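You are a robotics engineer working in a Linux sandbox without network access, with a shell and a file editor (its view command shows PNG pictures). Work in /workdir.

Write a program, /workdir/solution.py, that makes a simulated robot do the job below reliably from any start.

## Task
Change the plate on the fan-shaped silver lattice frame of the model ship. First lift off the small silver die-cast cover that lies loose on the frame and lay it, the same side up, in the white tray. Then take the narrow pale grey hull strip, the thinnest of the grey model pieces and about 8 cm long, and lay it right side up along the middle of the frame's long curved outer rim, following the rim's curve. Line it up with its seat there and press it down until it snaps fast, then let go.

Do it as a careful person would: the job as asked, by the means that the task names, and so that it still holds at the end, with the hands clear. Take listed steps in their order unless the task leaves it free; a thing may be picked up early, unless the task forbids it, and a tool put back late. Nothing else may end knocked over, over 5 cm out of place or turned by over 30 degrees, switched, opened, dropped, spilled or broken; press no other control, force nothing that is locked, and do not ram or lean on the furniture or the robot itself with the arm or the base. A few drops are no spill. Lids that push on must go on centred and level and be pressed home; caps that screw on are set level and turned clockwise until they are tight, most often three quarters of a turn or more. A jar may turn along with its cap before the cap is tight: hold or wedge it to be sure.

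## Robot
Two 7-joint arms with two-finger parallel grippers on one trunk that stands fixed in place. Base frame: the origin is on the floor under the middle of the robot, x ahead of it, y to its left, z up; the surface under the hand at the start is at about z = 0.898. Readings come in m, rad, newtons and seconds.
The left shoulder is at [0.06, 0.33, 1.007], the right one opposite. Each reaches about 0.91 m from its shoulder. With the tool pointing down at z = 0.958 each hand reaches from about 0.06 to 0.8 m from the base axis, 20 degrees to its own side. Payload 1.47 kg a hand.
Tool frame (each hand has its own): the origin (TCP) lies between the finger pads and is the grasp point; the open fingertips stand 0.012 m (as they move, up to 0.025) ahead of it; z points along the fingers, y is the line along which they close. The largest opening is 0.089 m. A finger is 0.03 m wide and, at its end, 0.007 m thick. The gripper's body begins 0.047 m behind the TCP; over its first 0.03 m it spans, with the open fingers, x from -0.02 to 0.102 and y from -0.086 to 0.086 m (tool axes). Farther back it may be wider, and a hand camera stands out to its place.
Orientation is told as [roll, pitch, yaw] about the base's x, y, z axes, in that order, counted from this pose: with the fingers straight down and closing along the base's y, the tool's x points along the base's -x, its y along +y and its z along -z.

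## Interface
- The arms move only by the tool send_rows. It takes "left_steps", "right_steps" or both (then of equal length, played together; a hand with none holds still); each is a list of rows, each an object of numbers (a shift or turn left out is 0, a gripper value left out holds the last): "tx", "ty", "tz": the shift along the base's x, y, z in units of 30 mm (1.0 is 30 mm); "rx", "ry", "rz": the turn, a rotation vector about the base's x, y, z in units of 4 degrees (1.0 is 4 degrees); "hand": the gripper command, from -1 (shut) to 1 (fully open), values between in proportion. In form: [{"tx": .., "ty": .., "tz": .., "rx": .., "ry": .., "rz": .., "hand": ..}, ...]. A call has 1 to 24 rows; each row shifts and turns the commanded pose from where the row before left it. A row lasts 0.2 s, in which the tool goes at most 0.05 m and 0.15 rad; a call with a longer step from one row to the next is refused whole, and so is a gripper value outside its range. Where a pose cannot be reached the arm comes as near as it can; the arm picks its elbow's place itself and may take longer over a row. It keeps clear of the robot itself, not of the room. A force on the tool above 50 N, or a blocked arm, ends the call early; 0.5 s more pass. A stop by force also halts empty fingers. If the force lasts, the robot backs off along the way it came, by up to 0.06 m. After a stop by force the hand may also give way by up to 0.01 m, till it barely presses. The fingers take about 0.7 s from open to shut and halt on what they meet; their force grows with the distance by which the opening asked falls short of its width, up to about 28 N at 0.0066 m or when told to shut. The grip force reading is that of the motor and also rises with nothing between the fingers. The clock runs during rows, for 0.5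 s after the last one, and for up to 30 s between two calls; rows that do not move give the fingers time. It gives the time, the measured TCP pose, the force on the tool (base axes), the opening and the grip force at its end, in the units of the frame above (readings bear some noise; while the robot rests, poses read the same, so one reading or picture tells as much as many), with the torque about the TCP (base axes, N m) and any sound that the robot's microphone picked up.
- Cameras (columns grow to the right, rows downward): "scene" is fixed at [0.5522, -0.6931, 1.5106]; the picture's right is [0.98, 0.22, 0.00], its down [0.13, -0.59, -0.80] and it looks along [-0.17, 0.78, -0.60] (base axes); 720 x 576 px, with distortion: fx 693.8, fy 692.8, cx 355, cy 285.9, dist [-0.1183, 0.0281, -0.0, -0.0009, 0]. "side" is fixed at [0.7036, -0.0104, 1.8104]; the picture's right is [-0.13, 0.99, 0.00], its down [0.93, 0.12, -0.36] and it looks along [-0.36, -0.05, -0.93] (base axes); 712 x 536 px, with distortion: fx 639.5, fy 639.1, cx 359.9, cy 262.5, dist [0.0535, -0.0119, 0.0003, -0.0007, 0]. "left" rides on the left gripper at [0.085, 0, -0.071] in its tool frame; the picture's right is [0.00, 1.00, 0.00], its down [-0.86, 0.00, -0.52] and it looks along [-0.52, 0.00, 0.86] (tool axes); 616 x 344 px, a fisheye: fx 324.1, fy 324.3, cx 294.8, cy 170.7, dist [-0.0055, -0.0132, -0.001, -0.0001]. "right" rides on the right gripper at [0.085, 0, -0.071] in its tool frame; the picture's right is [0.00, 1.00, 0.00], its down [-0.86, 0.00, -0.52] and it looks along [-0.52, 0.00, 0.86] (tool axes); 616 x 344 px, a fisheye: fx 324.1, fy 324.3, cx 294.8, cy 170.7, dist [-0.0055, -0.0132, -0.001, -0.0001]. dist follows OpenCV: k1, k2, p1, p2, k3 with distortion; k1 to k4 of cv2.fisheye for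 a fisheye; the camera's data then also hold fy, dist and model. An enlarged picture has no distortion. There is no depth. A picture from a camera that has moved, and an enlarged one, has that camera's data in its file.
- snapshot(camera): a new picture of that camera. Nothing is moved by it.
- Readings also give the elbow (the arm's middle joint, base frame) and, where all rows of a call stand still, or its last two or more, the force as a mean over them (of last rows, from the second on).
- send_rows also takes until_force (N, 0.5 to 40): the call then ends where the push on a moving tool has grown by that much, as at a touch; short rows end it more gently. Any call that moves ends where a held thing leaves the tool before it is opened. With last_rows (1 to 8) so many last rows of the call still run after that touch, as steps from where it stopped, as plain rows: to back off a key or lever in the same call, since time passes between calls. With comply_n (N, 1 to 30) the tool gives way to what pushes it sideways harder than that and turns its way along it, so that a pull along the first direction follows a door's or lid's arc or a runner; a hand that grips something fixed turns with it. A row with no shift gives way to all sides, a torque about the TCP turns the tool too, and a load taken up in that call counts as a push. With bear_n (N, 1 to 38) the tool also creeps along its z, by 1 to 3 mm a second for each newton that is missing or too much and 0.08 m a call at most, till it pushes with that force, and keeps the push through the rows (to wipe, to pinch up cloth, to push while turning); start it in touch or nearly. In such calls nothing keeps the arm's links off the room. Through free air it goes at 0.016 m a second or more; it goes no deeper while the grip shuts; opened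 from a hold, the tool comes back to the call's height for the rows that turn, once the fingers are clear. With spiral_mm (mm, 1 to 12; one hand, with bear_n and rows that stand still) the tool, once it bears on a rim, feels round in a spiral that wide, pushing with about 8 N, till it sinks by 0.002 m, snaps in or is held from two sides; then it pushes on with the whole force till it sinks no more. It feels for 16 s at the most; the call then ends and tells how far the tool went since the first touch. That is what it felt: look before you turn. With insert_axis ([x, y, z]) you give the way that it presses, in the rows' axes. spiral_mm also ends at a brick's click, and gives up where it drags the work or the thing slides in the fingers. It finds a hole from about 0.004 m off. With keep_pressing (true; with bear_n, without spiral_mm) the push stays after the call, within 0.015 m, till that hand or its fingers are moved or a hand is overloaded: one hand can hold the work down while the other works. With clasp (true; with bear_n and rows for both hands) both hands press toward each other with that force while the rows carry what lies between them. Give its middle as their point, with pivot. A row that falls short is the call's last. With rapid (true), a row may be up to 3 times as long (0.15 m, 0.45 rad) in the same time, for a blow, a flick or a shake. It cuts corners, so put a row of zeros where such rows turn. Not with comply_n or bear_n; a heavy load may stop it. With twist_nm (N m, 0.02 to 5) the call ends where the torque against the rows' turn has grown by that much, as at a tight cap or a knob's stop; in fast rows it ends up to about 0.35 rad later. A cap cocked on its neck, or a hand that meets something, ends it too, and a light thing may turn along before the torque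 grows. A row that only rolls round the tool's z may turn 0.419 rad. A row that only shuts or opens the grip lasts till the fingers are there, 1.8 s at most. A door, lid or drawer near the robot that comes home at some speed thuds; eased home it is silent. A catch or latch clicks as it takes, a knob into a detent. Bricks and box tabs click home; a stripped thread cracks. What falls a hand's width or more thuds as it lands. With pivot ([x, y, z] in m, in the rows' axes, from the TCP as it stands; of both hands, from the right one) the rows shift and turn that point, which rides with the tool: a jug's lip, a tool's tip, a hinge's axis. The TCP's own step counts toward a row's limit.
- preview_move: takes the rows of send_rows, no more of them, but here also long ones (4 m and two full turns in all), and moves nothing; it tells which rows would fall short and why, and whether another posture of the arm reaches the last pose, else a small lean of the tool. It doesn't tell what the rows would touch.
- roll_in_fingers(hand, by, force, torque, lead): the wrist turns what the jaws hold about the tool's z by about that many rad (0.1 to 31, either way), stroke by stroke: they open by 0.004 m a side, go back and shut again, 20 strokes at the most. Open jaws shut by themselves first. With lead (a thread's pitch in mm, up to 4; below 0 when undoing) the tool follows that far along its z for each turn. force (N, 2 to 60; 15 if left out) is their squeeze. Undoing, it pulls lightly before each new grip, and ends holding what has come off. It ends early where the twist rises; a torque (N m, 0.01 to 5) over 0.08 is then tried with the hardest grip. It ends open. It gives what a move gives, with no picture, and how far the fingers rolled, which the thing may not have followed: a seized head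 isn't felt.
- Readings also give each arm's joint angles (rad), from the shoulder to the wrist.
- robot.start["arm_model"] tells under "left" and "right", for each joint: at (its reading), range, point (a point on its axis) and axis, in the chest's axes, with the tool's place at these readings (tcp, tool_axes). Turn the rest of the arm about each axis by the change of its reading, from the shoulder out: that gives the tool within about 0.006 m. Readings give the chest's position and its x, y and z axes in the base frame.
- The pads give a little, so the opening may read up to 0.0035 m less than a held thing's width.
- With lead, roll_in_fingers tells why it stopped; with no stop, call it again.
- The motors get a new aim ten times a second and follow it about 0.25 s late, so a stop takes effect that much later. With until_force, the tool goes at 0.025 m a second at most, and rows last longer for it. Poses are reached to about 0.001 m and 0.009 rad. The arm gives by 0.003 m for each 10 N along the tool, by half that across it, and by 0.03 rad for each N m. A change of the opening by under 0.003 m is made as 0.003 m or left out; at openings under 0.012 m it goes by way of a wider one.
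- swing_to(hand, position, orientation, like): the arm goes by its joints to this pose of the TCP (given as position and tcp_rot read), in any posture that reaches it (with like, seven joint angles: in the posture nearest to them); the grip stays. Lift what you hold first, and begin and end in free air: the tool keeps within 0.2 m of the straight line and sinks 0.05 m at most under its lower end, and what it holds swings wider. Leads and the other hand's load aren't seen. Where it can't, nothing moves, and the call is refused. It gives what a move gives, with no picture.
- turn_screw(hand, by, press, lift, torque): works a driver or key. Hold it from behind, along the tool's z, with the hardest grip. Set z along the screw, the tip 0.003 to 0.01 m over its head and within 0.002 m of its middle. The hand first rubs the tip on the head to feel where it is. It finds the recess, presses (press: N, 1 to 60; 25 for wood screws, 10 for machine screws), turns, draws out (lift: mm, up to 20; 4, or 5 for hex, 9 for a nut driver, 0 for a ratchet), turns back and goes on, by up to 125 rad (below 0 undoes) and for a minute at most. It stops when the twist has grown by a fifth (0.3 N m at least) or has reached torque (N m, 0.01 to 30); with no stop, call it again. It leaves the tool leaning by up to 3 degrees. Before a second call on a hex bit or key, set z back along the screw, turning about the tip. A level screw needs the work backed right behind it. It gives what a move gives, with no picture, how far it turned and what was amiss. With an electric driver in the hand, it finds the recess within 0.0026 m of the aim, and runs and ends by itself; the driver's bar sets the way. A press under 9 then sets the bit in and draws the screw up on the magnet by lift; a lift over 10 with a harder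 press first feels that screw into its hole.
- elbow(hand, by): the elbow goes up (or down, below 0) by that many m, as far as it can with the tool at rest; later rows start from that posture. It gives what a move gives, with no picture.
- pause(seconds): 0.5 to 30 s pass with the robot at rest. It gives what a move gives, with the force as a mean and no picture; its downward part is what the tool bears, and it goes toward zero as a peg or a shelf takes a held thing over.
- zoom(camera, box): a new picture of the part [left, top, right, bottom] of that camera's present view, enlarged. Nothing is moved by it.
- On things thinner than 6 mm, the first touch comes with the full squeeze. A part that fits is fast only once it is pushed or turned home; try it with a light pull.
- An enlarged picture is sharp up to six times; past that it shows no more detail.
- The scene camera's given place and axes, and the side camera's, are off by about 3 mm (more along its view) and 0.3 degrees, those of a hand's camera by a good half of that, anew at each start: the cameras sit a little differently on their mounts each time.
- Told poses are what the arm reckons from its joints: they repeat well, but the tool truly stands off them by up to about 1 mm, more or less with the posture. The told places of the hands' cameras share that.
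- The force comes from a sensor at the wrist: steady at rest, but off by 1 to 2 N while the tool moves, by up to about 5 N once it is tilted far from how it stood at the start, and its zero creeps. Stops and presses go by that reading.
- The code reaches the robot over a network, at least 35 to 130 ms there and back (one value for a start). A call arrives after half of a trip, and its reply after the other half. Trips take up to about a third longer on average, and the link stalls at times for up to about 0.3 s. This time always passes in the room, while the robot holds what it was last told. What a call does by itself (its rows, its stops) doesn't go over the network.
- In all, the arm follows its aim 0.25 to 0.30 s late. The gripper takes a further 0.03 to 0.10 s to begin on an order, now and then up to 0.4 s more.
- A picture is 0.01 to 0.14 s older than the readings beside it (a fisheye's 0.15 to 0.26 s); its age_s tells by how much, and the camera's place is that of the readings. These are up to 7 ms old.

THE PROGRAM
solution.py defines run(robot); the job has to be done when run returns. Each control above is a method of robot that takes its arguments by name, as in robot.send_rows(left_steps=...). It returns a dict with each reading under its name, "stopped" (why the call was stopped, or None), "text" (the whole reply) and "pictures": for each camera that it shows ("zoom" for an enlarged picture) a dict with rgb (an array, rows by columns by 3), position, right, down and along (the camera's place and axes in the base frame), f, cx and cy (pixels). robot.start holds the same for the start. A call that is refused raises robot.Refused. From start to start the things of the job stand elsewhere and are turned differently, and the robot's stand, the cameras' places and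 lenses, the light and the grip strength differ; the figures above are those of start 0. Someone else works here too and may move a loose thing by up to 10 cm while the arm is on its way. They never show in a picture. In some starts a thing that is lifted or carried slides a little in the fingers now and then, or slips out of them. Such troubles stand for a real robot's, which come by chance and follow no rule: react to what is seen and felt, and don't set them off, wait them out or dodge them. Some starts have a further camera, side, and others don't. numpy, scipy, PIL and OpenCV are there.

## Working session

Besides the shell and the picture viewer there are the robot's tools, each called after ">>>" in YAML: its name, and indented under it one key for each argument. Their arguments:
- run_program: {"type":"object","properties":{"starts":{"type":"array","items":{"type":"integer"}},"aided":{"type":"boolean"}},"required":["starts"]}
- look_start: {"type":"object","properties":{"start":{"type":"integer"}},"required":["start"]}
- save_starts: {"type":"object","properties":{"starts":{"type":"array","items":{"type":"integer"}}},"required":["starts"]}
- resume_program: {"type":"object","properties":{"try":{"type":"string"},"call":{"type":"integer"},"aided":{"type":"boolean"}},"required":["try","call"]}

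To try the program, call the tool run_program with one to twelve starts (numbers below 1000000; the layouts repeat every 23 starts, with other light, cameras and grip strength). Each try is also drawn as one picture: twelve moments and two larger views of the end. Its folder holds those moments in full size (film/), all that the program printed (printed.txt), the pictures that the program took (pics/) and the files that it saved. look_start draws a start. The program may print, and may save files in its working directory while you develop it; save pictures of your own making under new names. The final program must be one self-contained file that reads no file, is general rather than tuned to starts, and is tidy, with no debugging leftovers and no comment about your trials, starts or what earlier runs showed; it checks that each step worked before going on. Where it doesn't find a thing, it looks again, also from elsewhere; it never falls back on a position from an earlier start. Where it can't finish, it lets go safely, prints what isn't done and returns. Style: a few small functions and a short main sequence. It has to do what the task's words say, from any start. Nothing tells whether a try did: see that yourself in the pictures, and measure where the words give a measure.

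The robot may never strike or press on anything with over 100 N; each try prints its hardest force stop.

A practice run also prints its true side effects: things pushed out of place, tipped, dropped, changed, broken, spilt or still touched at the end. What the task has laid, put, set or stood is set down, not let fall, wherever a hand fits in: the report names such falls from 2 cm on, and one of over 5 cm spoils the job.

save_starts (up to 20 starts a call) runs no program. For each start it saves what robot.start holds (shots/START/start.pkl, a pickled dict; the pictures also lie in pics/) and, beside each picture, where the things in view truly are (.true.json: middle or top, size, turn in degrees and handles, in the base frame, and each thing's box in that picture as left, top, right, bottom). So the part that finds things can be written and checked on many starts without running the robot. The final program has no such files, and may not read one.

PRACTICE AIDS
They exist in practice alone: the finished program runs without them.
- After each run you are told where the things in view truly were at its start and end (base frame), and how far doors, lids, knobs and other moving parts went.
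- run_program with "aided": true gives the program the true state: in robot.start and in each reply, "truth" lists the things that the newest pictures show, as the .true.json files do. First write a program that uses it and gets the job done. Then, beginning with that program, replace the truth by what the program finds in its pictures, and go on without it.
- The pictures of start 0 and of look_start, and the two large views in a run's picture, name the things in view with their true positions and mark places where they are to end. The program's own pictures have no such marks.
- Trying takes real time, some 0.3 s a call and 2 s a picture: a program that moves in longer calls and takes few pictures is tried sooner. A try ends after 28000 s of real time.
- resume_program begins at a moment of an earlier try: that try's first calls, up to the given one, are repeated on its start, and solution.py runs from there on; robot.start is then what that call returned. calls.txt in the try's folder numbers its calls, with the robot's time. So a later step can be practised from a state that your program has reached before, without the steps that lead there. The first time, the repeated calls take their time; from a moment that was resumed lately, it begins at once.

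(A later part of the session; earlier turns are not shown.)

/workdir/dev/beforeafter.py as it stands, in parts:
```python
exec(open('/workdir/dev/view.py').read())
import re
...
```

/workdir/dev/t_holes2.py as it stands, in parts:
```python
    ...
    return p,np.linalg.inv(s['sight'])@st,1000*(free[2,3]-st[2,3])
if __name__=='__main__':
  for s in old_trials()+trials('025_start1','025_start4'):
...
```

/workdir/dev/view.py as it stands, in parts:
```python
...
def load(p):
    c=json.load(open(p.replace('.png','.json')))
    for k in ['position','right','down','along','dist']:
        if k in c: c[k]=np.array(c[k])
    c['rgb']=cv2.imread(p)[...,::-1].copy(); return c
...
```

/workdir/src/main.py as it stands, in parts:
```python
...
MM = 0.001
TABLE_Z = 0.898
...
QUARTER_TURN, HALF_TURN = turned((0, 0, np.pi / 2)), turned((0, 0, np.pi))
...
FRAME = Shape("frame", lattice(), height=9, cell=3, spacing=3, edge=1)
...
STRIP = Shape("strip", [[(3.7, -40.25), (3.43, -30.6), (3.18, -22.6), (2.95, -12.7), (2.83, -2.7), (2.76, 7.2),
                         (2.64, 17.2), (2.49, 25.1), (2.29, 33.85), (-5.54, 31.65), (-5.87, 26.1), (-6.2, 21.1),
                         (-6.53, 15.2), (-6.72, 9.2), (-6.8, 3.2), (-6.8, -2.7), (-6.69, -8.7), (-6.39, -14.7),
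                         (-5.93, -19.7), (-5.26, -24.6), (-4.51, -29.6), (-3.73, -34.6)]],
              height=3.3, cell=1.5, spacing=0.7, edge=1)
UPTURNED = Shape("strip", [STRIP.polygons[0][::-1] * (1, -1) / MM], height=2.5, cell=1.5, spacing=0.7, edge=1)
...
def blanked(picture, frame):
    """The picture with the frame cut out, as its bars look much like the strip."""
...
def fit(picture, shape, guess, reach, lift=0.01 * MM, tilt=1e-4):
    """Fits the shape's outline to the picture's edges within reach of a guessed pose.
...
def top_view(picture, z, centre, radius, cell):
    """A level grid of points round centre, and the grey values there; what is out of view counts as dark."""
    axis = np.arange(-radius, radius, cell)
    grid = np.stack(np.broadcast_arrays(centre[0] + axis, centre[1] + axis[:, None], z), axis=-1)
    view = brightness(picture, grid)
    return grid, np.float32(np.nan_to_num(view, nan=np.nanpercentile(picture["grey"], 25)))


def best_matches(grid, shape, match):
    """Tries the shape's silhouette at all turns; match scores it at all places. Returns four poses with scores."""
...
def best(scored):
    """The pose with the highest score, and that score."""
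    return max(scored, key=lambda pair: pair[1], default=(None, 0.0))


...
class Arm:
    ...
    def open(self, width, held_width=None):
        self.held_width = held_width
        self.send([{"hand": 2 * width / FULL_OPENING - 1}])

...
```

View /tmp/a.png

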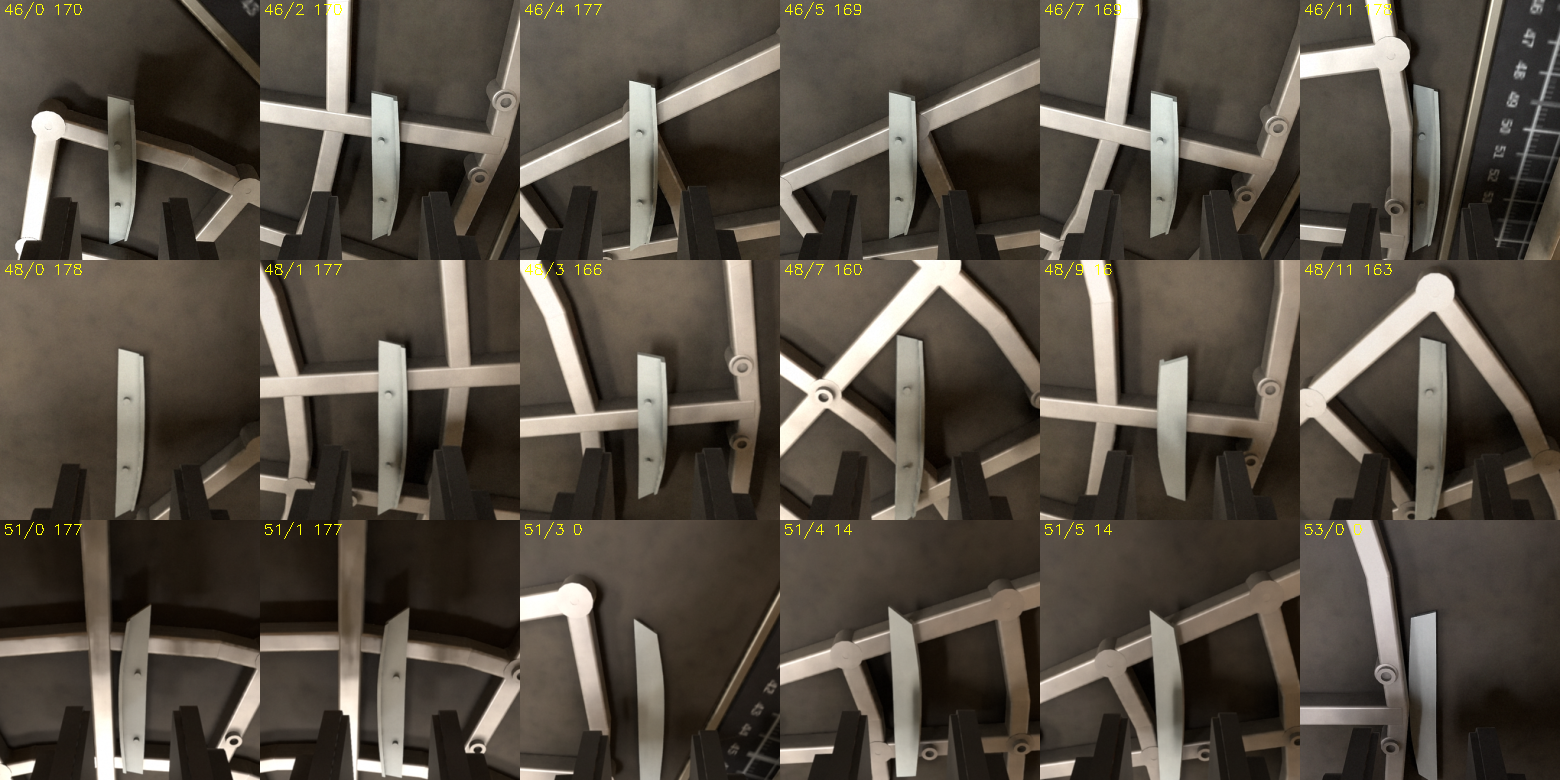

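```bash
cd /workdir && nproc && cat > dev/t_fallen.py <<'EOF'
import pickle,glob,sys
exec(open('/workdir/dev/view.py').read())
from multiprocessing import Pool
def entries():
    out=[]
    for f in sorted(glob.glob('/workdir/runs/*/fallen.pkl')):
        last=None
        for k,e in enumerate(pickle.load(open(f,'rb'))):
            c=e['truth'][0]
            if last is not None and np.linalg.norm(np.subtract(c,last))<0.003: continue
            last=c; e['name']='%s/%d'%(f.split('start')[1].split('/')[0],k); out.append(e)
    return out
def conf(pic,frame):
    seen,share=fit(pic,FRAME,frame,20*MM,lift=4*MM,tilt=0.005); return seen if share>0.5 else frame
def cands(picture, shape, centre, radius, lift, tilt):
    grid, view = top_view(picture, TABLE_Z + shape.height, centre, radius, shape.cell)
    view += 3 * (np.indices(view.shape).sum(axis=0) % 2)
    for guess, likeness in best_matches(grid, shape, lambda s: cv2.matchTemplate(view, s, cv2.TM_CCOEFF_NORMED)):
        pose, share = best(fit(picture, shape, start, 3 * shape.cell, lift=lift, tilt=tilt) for start in (guess, guess @ HALF_TURN))
        yield pose, share, likeness
def one(i):
    e=E[i]; c=np.array(e['truth'][0]); out=[]
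    for cam in ('near',e['side'],'scene'):
        fr=conf(e['full'][cam],e['frame']); z=e['zoom'][cam]; row=[]
        for tilt in (0.005,0.1):
            for view in (z,blanked(z,fr)):
                r=[(s*l**.5,s,l,sh is UPTURNED,np.linalg.norm(p[:2,3]-c[:2])<0.016) for sh in (STRIP,UPTURNED) for p,s,l in cands(view,sh,c[:2],0.075,3*MM,tilt)]
                t=max([x for x in r if x[4]],default=(0,0,0,0,0)); f=max([x[0] for x in r if not x[4]],default=0)
                row.append('%2.0f,%2.0f%s/%2.0f'%(t[1]*99,t[2]*99,' ' if t[3]==(e['truth'][2]>90) else '!',f*99))
        out.append(' '.join(row))
    return '%-6s %3d %4.1f '%(e['name'],e['truth'][2],(c[2]-TABLE_Z)*1000)+' | '.join(out)
if __name__=='__main__':
    cv2.setNumThreads(1); E=entries()
    with Pool() as p: print('\n'.join(p.map(one,range(len(E)))))
EOF
time python3 dev/t_fallen.py
```

```text
2
46/0   170  8.0  0, 0!/27 79,54 / 6  0, 0!/48 97,54 / 6 |  0, 0!/35 96,68 /47  0, 0!/49 96,68 /47 | 29,52 /34 80,65 / 0 43,52 /51 96,65 / 0
46/1   178  1.0 92,87 / 0 92,87 / 0 97,87 / 0 97,87 / 0 | 98,88 / 0 98,88 / 0 98,88 / 0 98,88 / 0 | 55,85 / 0 55,85 / 0 99,85 / 0 99,85 / 0
46/2   170  7.0 71,68 /47 74,69!/22 89,68 /46 81,69 /21 | 79,70 /38 79,74 /45 86,70 /35 97,74 /44 | 40,62 /36 57,72 /23 91,62 /46 90,72 /23
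46/3   178  1.0 92,89 / 0 92,89 / 0 97,89 / 0 97,89 / 0 | 98,91 / 0 98,91 / 0 98,91 / 0 98,91 / 0 | 56,89 / 0 56,89 / 0 99,89 / 0 99,89 / 0
46/4   177 10.0 91,58 /45 52,52 /37 95,58 /47 52,52 /37 |  0, 0!/38 86,63 / 1  0, 0!/51 85,63 / 1 | 63,58 /37 70,62 / 0 90,58 /50 96,62 / 0
46/5   169  8.0 70,65 /37 72,61 / 0 87,65 /46 92,61 / 0 | 73,68 /40 82,65 / 0 89,68 /51 99,65 / 0 | 39,58 /40 29,58 / 0 51,58 /48 30,58 / 9
46/6   178  1.0 95,88 / 0 95,88 / 0 97,88 / 0 97,88 / 0 | 93,90 / 0 93,90 / 0 97,90 / 0 97,90 / 0 | 56,87 / 0 56,87 / 0 99,87 / 0 99,87 / 0
46/7   169  8.0 70,69 /41 64,67!/23 91,69 /48 87,67 /24 | 73,69 /41 72,74 /46 88,69 /49 97,74 /47 |  0, 0!/33 36,68 /41  0, 0!/49 97,68 /58
46/8   178  1.0 93,89 / 0 93,89 / 0 97,89 / 0 97,89 / 0 | 92,92 / 0 92,92 / 0 97,92 / 0 97,92 / 0 | 55,87 / 4 55,87 / 4 99,87 / 4 99,87 / 4
46/9   169  8.0 68,73 /46 64,64 /44 84,73 /46 97,64 /46 | 73,73 /39 71,70 /39 93,73 /53 97,70 /39 | 48,63 /33 52,70 /41 91,63 /45 95,70 /54
46/10  178  1.0 94,88 /20 94,88 /20 97,88 /20 97,88 /20 | 98,90 / 0 98,90 / 0 98,90 / 0 98,90 / 0 | 55,85 / 0 55,85 / 0 99,85 / 0 99,85 / 0
46/11  178  1.0  0, 0!/60 90,57 /60  0, 0!/61 95,57 /61 |  0, 0!/41 96,67 /41  0, 0!/52 96,67 /52 |  0, 0!/41 96,68 /41  0, 0!/45 96,68 /41
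48/0   178  1.0 92,79 /31 96,82 / 1 97,79 /39 96,82 / 5 | 97,78 /42 97,86 / 0 98,78 /53 98,86 / 0 | 97,76 /38 97,84 / 0 95,76 /51 95,84 / 0
48/1   177 10.0 93,64 /40 97,58 / 1 96,64 /45 97,58 / 1 | 92,72 /37 97,67 / 0 92,72 /42 97,67 / 0 | 95,71 /33 69,58 / 0 94,71 /54 71,58 / 0
48/2   178  1.0 92,86 / 0 92,86 / 0 97,86 / 0 97,86 / 0 | 92,89 / 0 92,89 / 0 97,89 / 0 97,89 / 0 | 72,87 / 7 72,87 / 7 97,87 / 7 97,87 / 7
48/3   166  9.0 58,70!/47 50,61 / 1 64,72 /51 83,61 / 0 | 61,75!/38 53,68!/ 0 92,72 /44 93,71 / 1 | 57,66!/37 52,56 /32 92,69 /50 85,56 /15
48/4   178  1.0 93,86 /22 93,86 /22 97,86 /22 97,86 /22 | 96,89 / 0 96,89 / 0 98,89 / 0 98,89 / 0 | 60,87 / 0 60,87 / 0 97,87 / 0 97,87 / 0
48/5   167  9.0 58,75 /46 50,61 / 4 66,75 /49 83,61 / 7 | 61,74 /39 56,67 / 2 93,74 /40 97,67 / 1 | 54,67 /38 46,58 /32 62,67 /53 60,58 / 1
48/6   178  1.0 93,90 /15 93,90 /15 97,90 /14 97,90 /14 | 93,93 / 0 93,93 / 0 97,93 / 0 97,93 / 0 | 69,85 / 7 69,85 / 7 97,85 / 7 97,85 / 7
48/7   160  9.0  0, 0!/39 84,61 /19  0, 0!/49 84,61 /19 |  0, 0!/39 81,65!/ 1  0, 0!/45 82,65!/ 1 |  0, 0!/34 77,61!/ 2  0, 0!/44 77,61!/ 4
48/8     0  1.0 99,93 / 0 99,93 / 0 99,93 / 0 99,93 / 0 | 99,92 / 0 99,92 / 0 99,92 / 0 99,92 / 0 | 99,91 / 3 99,91 / 3 99,91 / 3 99,91 / 3
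48/9    16  8.0 66,73 /46 50,61 / 3 76,73 /49 87,61 / 4 | 66,75 /45 62,57 / 2 64,75 /44 85,67 / 3 | 43,66 /36 40,56!/ 7 96,66 /54 95,58 /11
48/10  178  1.0 92,84 / 0 92,84 / 0 97,84 / 0 97,84 / 0 | 97,89 / 0 97,89 / 0 97,89 / 0 97,89 / 0 | 56,86 / 6 56,86 / 6 97,86 / 6 97,86 / 6
48/11  163  7.0 83,58!/44 90,79 / 1 85,57 /44 97,79 / 1 |  0, 0!/45 91,83 / 1  0, 0!/44 94,83 / 2 | 77,57!/33 89,80 / 1 73,57!/48 95,80 / 2
51/0   177 10.0  0, 0!/40 58,58 /14  0, 0!/53 64,58 /14 |  0, 0!/39 67,68 / 0  0, 0!/44 68,68 / 0 | 17,53 /44 52,39 / 6  0, 0!/48 52,39 / 3
51/1   177 10.0 87,55 /40 99,59 / 9 86,55 /48 99,59 / 8 | 48,63!/39 99,64 / 6 51,63!/60 99,64 / 6 | 56,61 /41 47,61!/35 90,61 /47 47,61!/35
51/2   178  1.0 97,85 / 0 97,85 / 0 97,85 / 0 97,85 / 0 | 98,88 / 0 98,88 / 0 98,88 / 0 98,88 / 0 | 57,75 / 0 57,75 / 0 92,75 / 0 92,75 / 0
51/3     0  1.0 99,71 /35 99,88 /35 99,71 /53 99,88 /35 | 99,66 /27 99,93 /31 99,66 /56 99,93 /40 | 99,68 /40 99,93 /41 99,68 /41 99,93 /40
51/4    14 10.0 79,61 /35 59,63 / 0 81,61 /45 65,58 / 0 | 73,55!/50 94,70 / 0 74,55!/46 95,70 / 0 |  0, 0 /31 33,54!/29  0, 0 /62 41,51!/28
51/5    14 10.0 77,59 /37 44,58 / 0 79,59 /52 53,57 / 0 | 94,66 /34 70,64 / 0 97,66 /46 70,64 / 0 | 40,61!/36 32,43!/25 87,58 /63 32,47 /25
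53/0     0  1.0 71,45!/41 99,74 /37 71,45!/49 99,74 /38 | 94,50 /33 99,81 / 1 95,50 /47 99,81 / 0 | 94,68 /33 99,76 /41 95,68 /47 99,76 /42
real	0m49.797s
user	1m32.706s
sys	0m0.755s
```

```bash
cd /workdir && wc -l src/*.py && cat build.sh && cat src/a_vision.py
```

```text
  276 src/a_vision.py
  194 src/b_arm.py
  265 src/c_task.py
  735 src/main.py
 1470 total
#!/bin/sh
cd /workdir
cat src/a_vision.py src/b_arm.py src/c_task.py > src/main.py
if [ "$1" = final ]; then cp src/main.py solution.py; else cat src/main.py dev/tail.py $1 > solution.py; fi
python3 -m py_compile solution.py && wc -l solution.py
"""Moves the die-cast cover from the ship frame into the tray, then snaps the hull strip onto the rim.

Lengths are in metres and angles in radians, except for the outlines, which are in millimetres.
A pose is a 4 x 4 matrix in the base frame; the origin of each thing lies on its top face.
"""
from itertools import product

import cv2
import numpy as np
from scipy.ndimage import gaussian_filter1d, map_coordinates, maximum_filter
from scipy.spatial.transform import Rotation

MM = 0.001
TABLE_Z = 0.898
WORK_CENTRE, WORK_RADIUS = (0.5, 0.0), 0.45
LOOKOUTS = (0.4, 0.05), (0.55, -0.1), (0.4, 0.25), (0.3, -0.15)      # where a hand goes to search from
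FULL_OPENING = 0.0887
FINGER_LENGTH = 0.025        # from the TCP to the tips of nearly shut fingers
CARRY_Z = TABLE_Z + 0.044    # the TCP's height at which the held strip clears the frame and its screws
COVER_LIFT = 0.027           # takes all of the held cover over the tray's walls, however it lay
COVER_WIDTH, STRIP_WIDTH = 25.3 * MM, 9.7 * MM      # as the fingers read them
UPRIGHT_REACH = 0.675        # from the shoulder, with the fingers straight down


# ---------------------------------------------------------------- poses

def shifted(x=0.0, y=0.0, z=0.0):
    pose = np.eye(4)
    pose[:3, 3] = x, y, z
    return pose


def turned(rotation_vector):
    pose = np.eye(4)
    pose[:3, :3] = Rotation.from_rotvec(rotation_vector).as_matrix()
    return pose


def pose_at(position, yaw=0.0):
    return shifted(*position) @ turned((0, 0, yaw))


def at_height(pose, z):
    return shifted(z=z - pose[2, 3]) @ pose


def yaw_of(pose):
    return np.arctan2(pose[1, 0], pose[0, 0])


def wrap(angle, around=0.0):
    return (angle - around + np.pi) % (2 * np.pi) - np.pi + around


def distance(a, b):
    """The horizontal distance between two poses."""
    return np.linalg.norm(a[:2, 3] - b[:2, 3])


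def level(pose):
    return pose_at(pose[:3, 3], yaw_of(pose))


QUARTER_TURN, HALF_TURN = turned((0, 0, np.pi / 2)), turned((0, 0, np.pi))


# ---------------------------------------------------------------- shapes

class Shape:
    """A thing's top face: counter-clockwise polygons, and points with outward normals along their edges.

    All in millimetres: its height over the table, the cell size at which it is searched for,
    the spacing of the points, and the width of its edges.
    """

    def __init__(self, name, polygons, height, cell, spacing, edge):
        self.name, self.height, self.cell, self.edge = name, height * MM, cell * MM, edge * MM
        polygons = [np.array(p, np.float32) for p in polygons]
        edges = []
        for polygon in polygons:
            for a, b in zip(polygon, np.roll(polygon, -1, axis=0)):
                count = max(1, round(np.linalg.norm(b - a) / spacing))
                normal = np.array([b[1] - a[1], a[0] - b[0]]) / np.linalg.norm(b - a)
                for share in (np.arange(count) + 0.5) / count:
                    point = a + share * (b - a)
                    outside = tuple(map(float, point + 3 * normal))
                    if all(cv2.pointPolygonTest(p, outside, True) < -2.5 for p in polygons if p is not polygon):
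                        edges.append([*point * MM, 0, *normal, 0])
        self.points, self.normals = np.hsplit(np.array(edges), 2)
        self.polygons = [p * MM for p in polygons]


RADII = 114.4, 169.1, 224.0, 278.8       # of the frame's arcs


def bar(a, b, width):
    side = np.array([b[1] - a[1], a[0] - b[0]]) / np.linalg.norm(b - a) * width / 2
    return [a + side, b + side, b - side, a - side]


def lattice():
    """The frame's spokes and arcs; the origin is the middle of the outer rim, x points outward."""
    def node(radius, degrees):
        return radius * np.array([np.cos(np.radians(degrees)), np.sin(np.radians(degrees))]) - (RADII[-1], 0)

    spokes = [bar(node(RADII[0], a), node(RADII[-1], a), 7.5) for a in range(-30, 31, 15)]
    return spokes + [bar(node(r, a), node(r, a + 10), width)
                     for r, width in zip(RADII, (6.4, 6.5, 6.8, 6.9)) for a in range(-30, 30, 10)]


FRAME = Shape("frame", lattice(), height=9, cell=3, spacing=3, edge=1)
TRAY = Shape("tray", [[(60, -72), (60, 72), (52, 80), (-52, 80), (-60, 72), (-60, -72), (-52, -80), (52, -80)]],
             height=22, cell=4, spacing=4, edge=4)
COVER = Shape("cover", [[(-12.5, -40), (6.5, -38), (12.5, -20), (12.5, 20), (6.5, 38), (-12.5, 40)]],
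              height=16, cell=1.5, spacing=1.5, edge=2.5)
STRIP = Shape("strip", [[(3.7, -40.25), (3.43, -30.6), (3.18, -22.6), (2.95, -12.7), (2.83, -2.7), (2.76, 7.2),
                         (2.64, 17.2), (2.49, 25.1), (2.29, 33.85), (-5.54, 31.65), (-5.87, 26.1), (-6.2, 21.1),
                         (-6.53, 15.2), (-6.72, 9.2), (-6.8, 3.2), (-6.8, -2.7), (-6.69, -8.7), (-6.39, -14.7),
                         (-5.93, -19.7), (-5.26, -24.6), (-4.51, -29.6), (-3.73, -34.6)]],
              height=3.3, cell=1.5, spacing=0.7, edge=1)
UPTURNED = Shape("strip", [STRIP.polygons[0][::-1] * (1, -1) / MM], height=2.5, cell=1.5, spacing=0.7, edge=1)
HOLES = Shape("seat", [[(1.7 * np.cos(a), y - 1.7 * np.sin(a)) for a in np.radians(range(0, 360, 15))]
                       for y in (-15, 15)], height=11, cell=0.3, spacing=1, edge=0.4)
SEAT = shifted(-2.5 * MM, 1.9 * MM, 1.5 * MM)       # from the frame to the middle between the holes for the pegs


# ---------------------------------------------------------------- seeing

def project(picture, points):
    """The pixels (column, row) at which points of the base frame appear."""
    rays = (points - picture["position"]) @ np.array([picture[k] for k in ("right", "down", "along")]).T
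    a, b = np.moveaxis(rays[..., :2] / np.maximum(rays[..., 2:], 1e-6), -1, 0)
    k, r2 = picture.get("dist"), a * a + b * b
    if picture.get("model") == "fisheye":
        angle = np.arctan(np.sqrt(r2))
        scale = angle * np.polyval([*k[::-1], 1], angle ** 2) / np.sqrt(r2 + 1e-18)
        a, b = a * scale, b * scale
    elif k is not None:
        scale = np.polyval([k[4], k[1], k[0], 1], np.minimum(r2, 2))
        a, b = (a * scale + 2 * k[2] * a * b + k[3] * (r2 + 2 * a * a),
                b * scale + 2 * k[3] * a * b + k[2] * (r2 + 2 * b * b))
    return np.stack([picture["cx"] + picture["f"] * a, picture["cy"] + picture.get("fy", picture["f"]) * b], -1)


def brightness(picture, points):
    """The grey values at which points of the base frame appear; NaN outside the picture."""
    if "grey" not in picture:
        picture["grey"] = picture["rgb"].mean(axis=2)
    pixels = project(picture, points)
    return map_coordinates(picture["grey"], [pixels[..., 1], pixels[..., 0]], order=1, cval=np.nan)


def blanked(picture, frame):
    """The picture with the frame cut out, as its bars look much like the strip."""
    mask = np.zeros(picture["rgb"].shape[:2], np.uint8)
    margins = np.array(list(product((-1.5, 1.5), (-1.5, 1.5), (-9, 2)))) * MM
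    for polygon in FRAME.polygons:
        corners = (np.c_[polygon, np.zeros(4)][:, None] + margins).reshape(-1, 3) @ frame[:3, :3].T + frame[:3, 3]
        cv2.fillConvexPoly(mask, cv2.convexHull(np.int32(project(picture, corners).clip(-1e4, 1e4).round())), 1)
    return {**picture, "grey": np.where(mask, np.nan, picture["rgb"].mean(axis=2))}


def edge_offsets(picture, points, normals, reach, blur):
    """How far along each normal the picture turns from bright to dark, and where it does so clearly."""
    steps = np.linspace(-reach, reach, 41)
    step, row = steps[1] - steps[0], np.arange(len(points))
    profiles = brightness(picture, points[:, None] + steps[:, None] * normals[:, None])
    seen, profiles = np.isfinite(profiles).all(axis=1), np.nan_to_num(profiles)
    slopes = -gaussian_filter1d(profiles, max(1.2, blur / step), axis=1, order=1, mode="nearest")
    peak = slopes[:, 1:-1].argmax(axis=1) + 1
    before, at, after = (slopes[row, peak + i] for i in (-1, 0, 1))
    offsets = steps[peak] + step * np.clip(0.5 * (before - after) / (before - 2 * at + after - 1e-9), -1, 1)
    inner, outer = (profiles[row, np.clip(peak + i, 0, 40)] for i in (-8, 8))
    return offsets, seen & (inner - outer > 4 + 0.1 * inner), seen


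def fit(picture, shape, guess, reach, lift=0.01 * MM, tilt=1e-4):
    """Fits the shape's outline to the picture's edges within reach of a guessed pose.

    lift and tilt tell how unsure the guess's height and slope are. Returns the pose and the share
    of the outline in view that lies on edges.
    """
    pose, moved = guess.copy(), np.zeros(6)
    prior = np.diag(1 / np.array([0.05, 0.05, lift, tilt, tilt, 1.0]) ** 2)
    pixel = np.linalg.norm(guess[:3, 3] - picture["position"]) / picture["f"]
    finest = max(shape.edge, 2.5 * pixel)
    for span in np.geomspace(max(reach, finest), finest, 7):
        arms, normals, up = shape.points @ pose[:3, :3].T, shape.normals @ pose[:3, :3].T, pose[:3, 2]
        offsets, clear, seen = edge_offsets(picture, arms + pose[:3, 3], normals, span, 0.7 * pixel)
        rays = arms + pose[:3, 3] - picture["position"]
        gains = normals - np.outer((normals * rays).sum(axis=1) / (rays @ up), up)
        jacobian, change = np.hstack([gains, np.cross(arms, gains)]), np.zeros(6)
        for tolerance in np.geomspace(span, span / 7, 8):
            weights = clear / (1 + ((offsets - jacobian @ change) / tolerance) ** 2) / (0.5 * span) ** 2
            change = np.linalg.solve(jacobian.T * weights @ jacobian + prior,
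                                     jacobian.T @ (weights * offsets) - prior @ moved)
        moved += change
        pose[:3, 3] += change[:3]
        pose[:3, :3] = Rotation.from_rotvec(change[3:]).as_matrix() @ pose[:3, :3]
    on_edge = clear & (np.abs(offsets - jacobian @ change) < 0.3 * finest)
    return pose, on_edge.sum() / max(seen.sum(), 0.5 * len(seen))


def top_view(picture, z, centre, radius, cell):
    """A level grid of points round centre, and the grey values there; what is out of view counts as dark."""
    axis = np.arange(-radius, radius, cell)
    grid = np.stack(np.broadcast_arrays(centre[0] + axis, centre[1] + axis[:, None], z), axis=-1)
    view = brightness(picture, grid)
    return grid, np.float32(np.nan_to_num(view, nan=np.nanpercentile(picture["grey"], 25)))


def best_matches(grid, shape, match):
    """Tries the shape's silhouette at all turns; match scores it at all places. Returns four poses with scores."""
    top, top_yaw = np.zeros((2, *grid.shape[:2]))
    for yaw in np.radians(np.arange(0, 360, 4)):
        corners = [p @ turned((0, 0, yaw))[:2, :2].T / shape.cell for p in shape.polygons]
        low = np.floor(np.vstack(corners).min(axis=0)).astype(int) - 4
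        size = np.ceil(np.vstack(corners).max(axis=0)).astype(int) + 5 - low
        silhouette = np.zeros(4 * size[::-1], np.uint8)
        for polygon in corners:
            cv2.fillPoly(silhouette, [np.round(4 * (polygon - low) + 1.5).astype(np.int32)], 255)
        scores = match(np.float32(cv2.resize(silhouette, tuple(size), interpolation=cv2.INTER_AREA)))
        scores = cv2.warpAffine(scores, np.c_[np.eye(2), -low], top.shape)
        top_yaw[scores > top], top = yaw, np.maximum(top, scores)
    peaks = np.argwhere((top == maximum_filter(top, 11)) & (top > 0.3))
    peaks = sorted(map(tuple, peaks), key=lambda peak: -top[peak])[:4]
    return [(pose_at(grid[peak], top_yaw[peak]), top[peak]) for peak in peaks]


def candidates(picture, shape, centre=WORK_CENTRE, radius=WORK_RADIUS):
    """Yields likely poses of a bright shape in the picture, each with a score from 0 to 1."""
    grid, view = top_view(picture, TABLE_Z + shape.height, centre, radius, shape.cell)
    view += 3 * (np.indices(view.shape).sum(axis=0) % 2)        # keeps blank areas from matching
    for guess, likeness in best_matches(grid, shape, lambda s: cv2.matchTemplate(view, s, cv2.TM_CCOEFF_NORMED)):
        pose, share = best(fit(picture, shape, start, 3 * shape.cell, lift=3 * MM, tilt=0.005)
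                           for start in (guess, guess @ HALF_TURN))
        yield pose, share * likeness ** 0.5


def best(scored):
    """The pose with the highest score, and that score."""
    return max(scored, key=lambda pair: pair[1], default=(None, 0.0))


def morph(image, operation, size):
    return cv2.morphologyEx(image, operation, cv2.getStructuringElement(cv2.MORPH_ELLIPSE, (size, size)))


def inside_tray(tray, points):
    """How far points lie inside the tray's outline."""
    return (TRAY.polygons[0].max(axis=0) - np.abs((points - tray[:3, 3]) @ tray[:3, :2])).min(axis=-1)


def find_cover(picture, tray, place):
    """The cover's pose near a place, or None.

    Outside the tray it is a bright patch wider than the frame's bars; inside, only its dark outline shows.
    """
    grid, view = top_view(picture, TABLE_Z + COVER.height, place[:2, 3], 0.17, COVER.cell)
    view, depth = np.log(view + 10), inside_tray(tray, grid)
    dark = np.percentile(view, 25)
    patches = morph(np.where(depth < -2 * MM, view, dark), cv2.MORPH_OPEN, 7)
    edges = (morph(patches, cv2.MORPH_GRADIENT, 3) / 0.3 * (depth < -4 * MM)
             + morph(cv2.GaussianBlur(view, (0, 0), 0.6), cv2.MORPH_BLACKHAT, 5) / 0.05 * (depth > 11 * MM))
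    edges = morph(np.minimum(edges, 1) ** 2, cv2.MORPH_DILATE, 3)
    not_cover = np.maximum(edges, (patches < dark + 0.25) & (depth < -4 * MM))

    def match(silhouette):
        body = np.float32(silhouette > 127)
        rim, core = body - morph(body, cv2.MORPH_ERODE, 3), morph(body, cv2.MORPH_ERODE, 9)
        return (cv2.matchTemplate(edges, rim / rim.sum(), cv2.TM_CCORR)
                - cv2.matchTemplate(not_cover, core / core.sum(), cv2.TM_CCORR))

    pose, score = best((pose, score - 20 * distance(pose, place) ** 2)
                       for pose, score in best_matches(grid, COVER, match))
    return pose if score > 0.5 else None
```

```bash
cd /workdir && cat src/b_arm.py
```

```text
# ---------------------------------------------------------------- the robot

class Unfinished(Exception):
    """The job can't be carried on."""


class Missed(Exception):
    """The fingers don't have the thing, or no longer have it."""


class Arm:
    """One arm. Its pose is the TCP's, counted from the fingers pointing down and closing along y."""

    def __init__(self, robot, side, pictures):
        self.robot, self.side, self.pictures, self.reply = robot, side, pictures, robot.start
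        self.sign = 1 if side == "left" else -1
        self.mid_yaw = 2.4 * self.sign
        self.shoulder = np.add(robot.start["chest position"], robot.start["arm_model"][side]["point"][0])
        self.heard, self.held_width, self.taken_at = "", None, None

    @property
    def pose(self):
        pose = pose_at(self.reply[f"{self.side}_position"])
        pose[:3, :3] = Rotation.from_euler("xyz", self.reply[f"{self.side}_tcp_rot"]).as_matrix()
        return pose

    @property
    def z(self):
        return self.pose[2, 3]

    @property
    def tips(self):
        return (self.pose @ shifted(z=-FINGER_LENGTH))[:3, 3]

    @property
    def opening(self):
        return self.reply[f"{self.side}_opening"]

    @property
    def snapped(self):
        """Whether a snap was heard, and no pop of the part coming off again after it."""
        return self.heard.rfind("snap") > self.heard.rfind("pop")

    def stretch(self, pose):
        return np.linalg.norm(pose[:2, 3] - self.shoulder[:2])

    def grip_pose(self, pose, turn=0.0):
        """The upright pose that grips a thing across its width and leaves the wrist room for a later turn."""
        def effort(yaw):
            yaw = wrap(yaw, self.mid_yaw)
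            strain = max(abs(yaw - self.mid_yaw), abs(wrap(yaw + turn - self.mid_yaw)))
            return abs(yaw - wrap(yaw_of(self.pose), self.mid_yaw)) + 10 * (strain > 2.8)
        return pose_at(pose[:3, 3], min(yaw_of(pose) + np.pi / 2, yaw_of(pose) - np.pi / 2, key=effort))

    def leaning(self, pose):
        """Tips an upright pose about the fingertips, as far as the arm needs in order to reach it."""
        outward = np.append(pose[:2, 3] - self.shoulder[:2], 0) / self.stretch(pose)
        lean = np.clip((self.stretch(pose) - UPRIGHT_REACH) / 0.24, 0, 0.45)
        tips = pose @ shifted(z=-FINGER_LENGTH) @ turned(lean * np.cross(outward, (0, 0, 1)) @ pose[:3, :3])
        return shifted(z=40 * MM * lean) @ tips @ shifted(z=FINGER_LENGTH)

    def send(self, rows, **options):
        self.pictures.clear()
        rows = [{key: float(value) for key, value in row.items()} for row in rows]
        self.reply = self.robot.send_rows(**{f"{self.side}_steps": rows}, **options)
        self.heard += str(self.reply.get("heard", ""))
        if self.held_width and (abs(self.opening - self.held_width) > 2 * MM
                                or "left the tool" in str(self.reply["stopped"])):
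            raise Missed
        return self.reply["stopped"]

    def open(self, width, held_width=None):
        self.held_width = held_width
        self.send([{"hand": 2 * width / FULL_OPENING - 1}])

    def grip(self, width, squeeze):
        """Shuts on a thing of this width. From here on, any move raises Missed if it isn't in the fingers."""
        self.open(width - squeeze, width)
        self.taken_at = self.pose

    def follow(self, poses, **options):
        """Goes through these poses, with one row for each, unless it is stopped."""
        rows = []
        for a, b in zip([self.pose, *poses], poses):
            turn = Rotation.from_matrix(b[:3, :3] @ a[:3, :3].T).as_rotvec(degrees=True)
            rows.append(dict(zip(("tx", "ty", "tz", "rx", "ry", "rz"), [*(b - a)[:3, 3] / 0.03, *turn / 4])))
        for first in range(0, len(rows), 24):
            if self.send(rows[first:first + 24], **options):
                return

    def move(self, target, step=40 * MM):
        """Goes straight to a pose, turning the wrist within its range."""
        ends = self.pose, target
        yaws = [wrap(yaw_of(end), self.mid_yaw) for end in ends]
        leans = [Rotation.from_matrix((end @ turned((0, 0, -yaw)))[:3, :3]).as_rotvec()
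                 for end, yaw in zip(ends, yaws)]
        places = [end[:3, 3] for end in ends]
        angle = abs(yaws[1] - yaws[0]) + np.linalg.norm(leans[1] - leans[0])
        count = 2 + int(max(np.linalg.norm(places[1] - places[0]) / step, angle / 0.14))
        path = zip(*(np.linspace(*pair, count)[1:] for pair in (places, leans, yaws)))
        self.follow([shifted(*place) @ turned(lean) @ turned((0, 0, yaw)) for place, lean, yaw in path])

    def rise(self, z, step=40 * MM):
        """Goes straight up to this height; after a press, the first move only takes the load off."""
        for _ in range(3):
            if self.z < z - 1.5 * MM:
                self.move(at_height(self.pose, z), step)

    def hover(self, pose, height):
        """Goes to where the hand's camera looks at an upright pose's place, the TCP this far over the table."""
        self.rise(TABLE_Z + 0.07)
        low = self.leaning(at_height(pose, TABLE_Z + FINGER_LENGTH))
        self.move(low @ shifted(z=height - FINGER_LENGTH))

    def touch_down(self, tips_z=TABLE_Z - 10 * MM):
        """Sinks till it meets something, twice over to be sure, at most till the fingertips are at tips_z."""
        last = np.inf
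        while last - self.z > 0.7 * MM and self.z > tips_z + FINGER_LENGTH + 0.7 * MM:
            last, drop = self.z, min(self.z - FINGER_LENGTH - tips_z, 24 * MM)
            count = int(np.ceil(0.99 * drop / MM))
            self.send([{"tz": -drop / count / 0.03}] * count, until_force=2.5)

    def let_go(self):
        """Opens the fingers a little and draws them straight up."""
        self.open(self.opening + 9 * MM)
        self.rise(self.z + 15 * MM, 5 * MM)
        self.rise(TABLE_Z + 0.085)

    def set_down(self, hand):
        """Carries what it holds to over this pose of the hand, and sets it down there."""
        self.rise(self.taken_at[2, 3] + 19 * MM, 4 * MM)
        self.move(at_height(hand, self.z), 20 * MM)
        self.touch_down()
        self.let_go()

    def park(self):
        home = pose_at((0.33, 0.45 * self.sign, TABLE_Z + 0.27))
        if distance(self.pose, home) > 0.01:
            self.rise(TABLE_Z + 0.15)
            self.move(home)


class Bench:
    """The two arms and the cameras, and the ways of finding things with them."""

    def __init__(self, robot):
        self.robot, self.pictures = robot, dict(robot.start["pictures"])
        self.cameras = list(self.pictures)
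        self.arms = [Arm(robot, side, self.pictures) for side in ("left", "right")]

    def look(self, camera):
        """The camera's present picture; it is taken anew after any move."""
        if camera not in self.pictures:
            self.pictures[camera] = self.robot.snapshot(camera=camera)["pictures"][camera]
        return self.pictures[camera]

    def zoom(self, camera, pose):
        """An enlarged picture of the 12 cm round a place."""
        view = self.look(camera)
        half = min(0.062 * view["f"] / np.linalg.norm(pose[:3, 3] - view["position"]), 130) * np.array([1, 0.5])
        centre = np.clip(project(view, pose[:3, 3]), half, view["rgb"].shape[1::-1] - half)
        box = [int(edge) for edge in (*centre - half, *centre + half)]
        return self.robot.zoom(camera=camera, box=box)["pictures"]["zoom"]

    def nearer_arm(self, *poses):
        """The arm that best reaches all of these poses; the other one is moved out of its way."""
        near, far = sorted(self.arms, key=lambda arm: max(map(arm.stretch, poses)))
        far.park()
        return near

    def confirm(self, camera, shape, pose):
        """A known pose as this camera now shows it, and whether it does show the shape there."""
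        seen, share = fit(self.look(camera), shape, pose, 20 * MM, lift=4 * MM, tilt=0.005)
        return (seen, True) if share > 0.5 else (pose, False)

    def search(self, shape):
        """The shape's pose from the camera that shows it best, or None."""
        pose, score = best(found for camera in self.cameras for found in candidates(self.look(camera), shape))
        return level(pose) if score > 0.65 else None

    def locate(self, shape, search=None):
        """Searches for the shape, if need be again with the arms out of the way and from other places."""
        search, places = search or (lambda: self.search(shape)), [None, *LOOKOUTS]
        while (pose := search()) is None:
            if not places:
                raise Unfinished(f"the {shape.name} is nowhere to be seen")
            for arm in self.arms:
                arm.park()
            if place := places.pop(0):
                view = pose_at((*place, TABLE_Z + 0.22))
                self.nearer_arm(view).move(view)
        return pose
```

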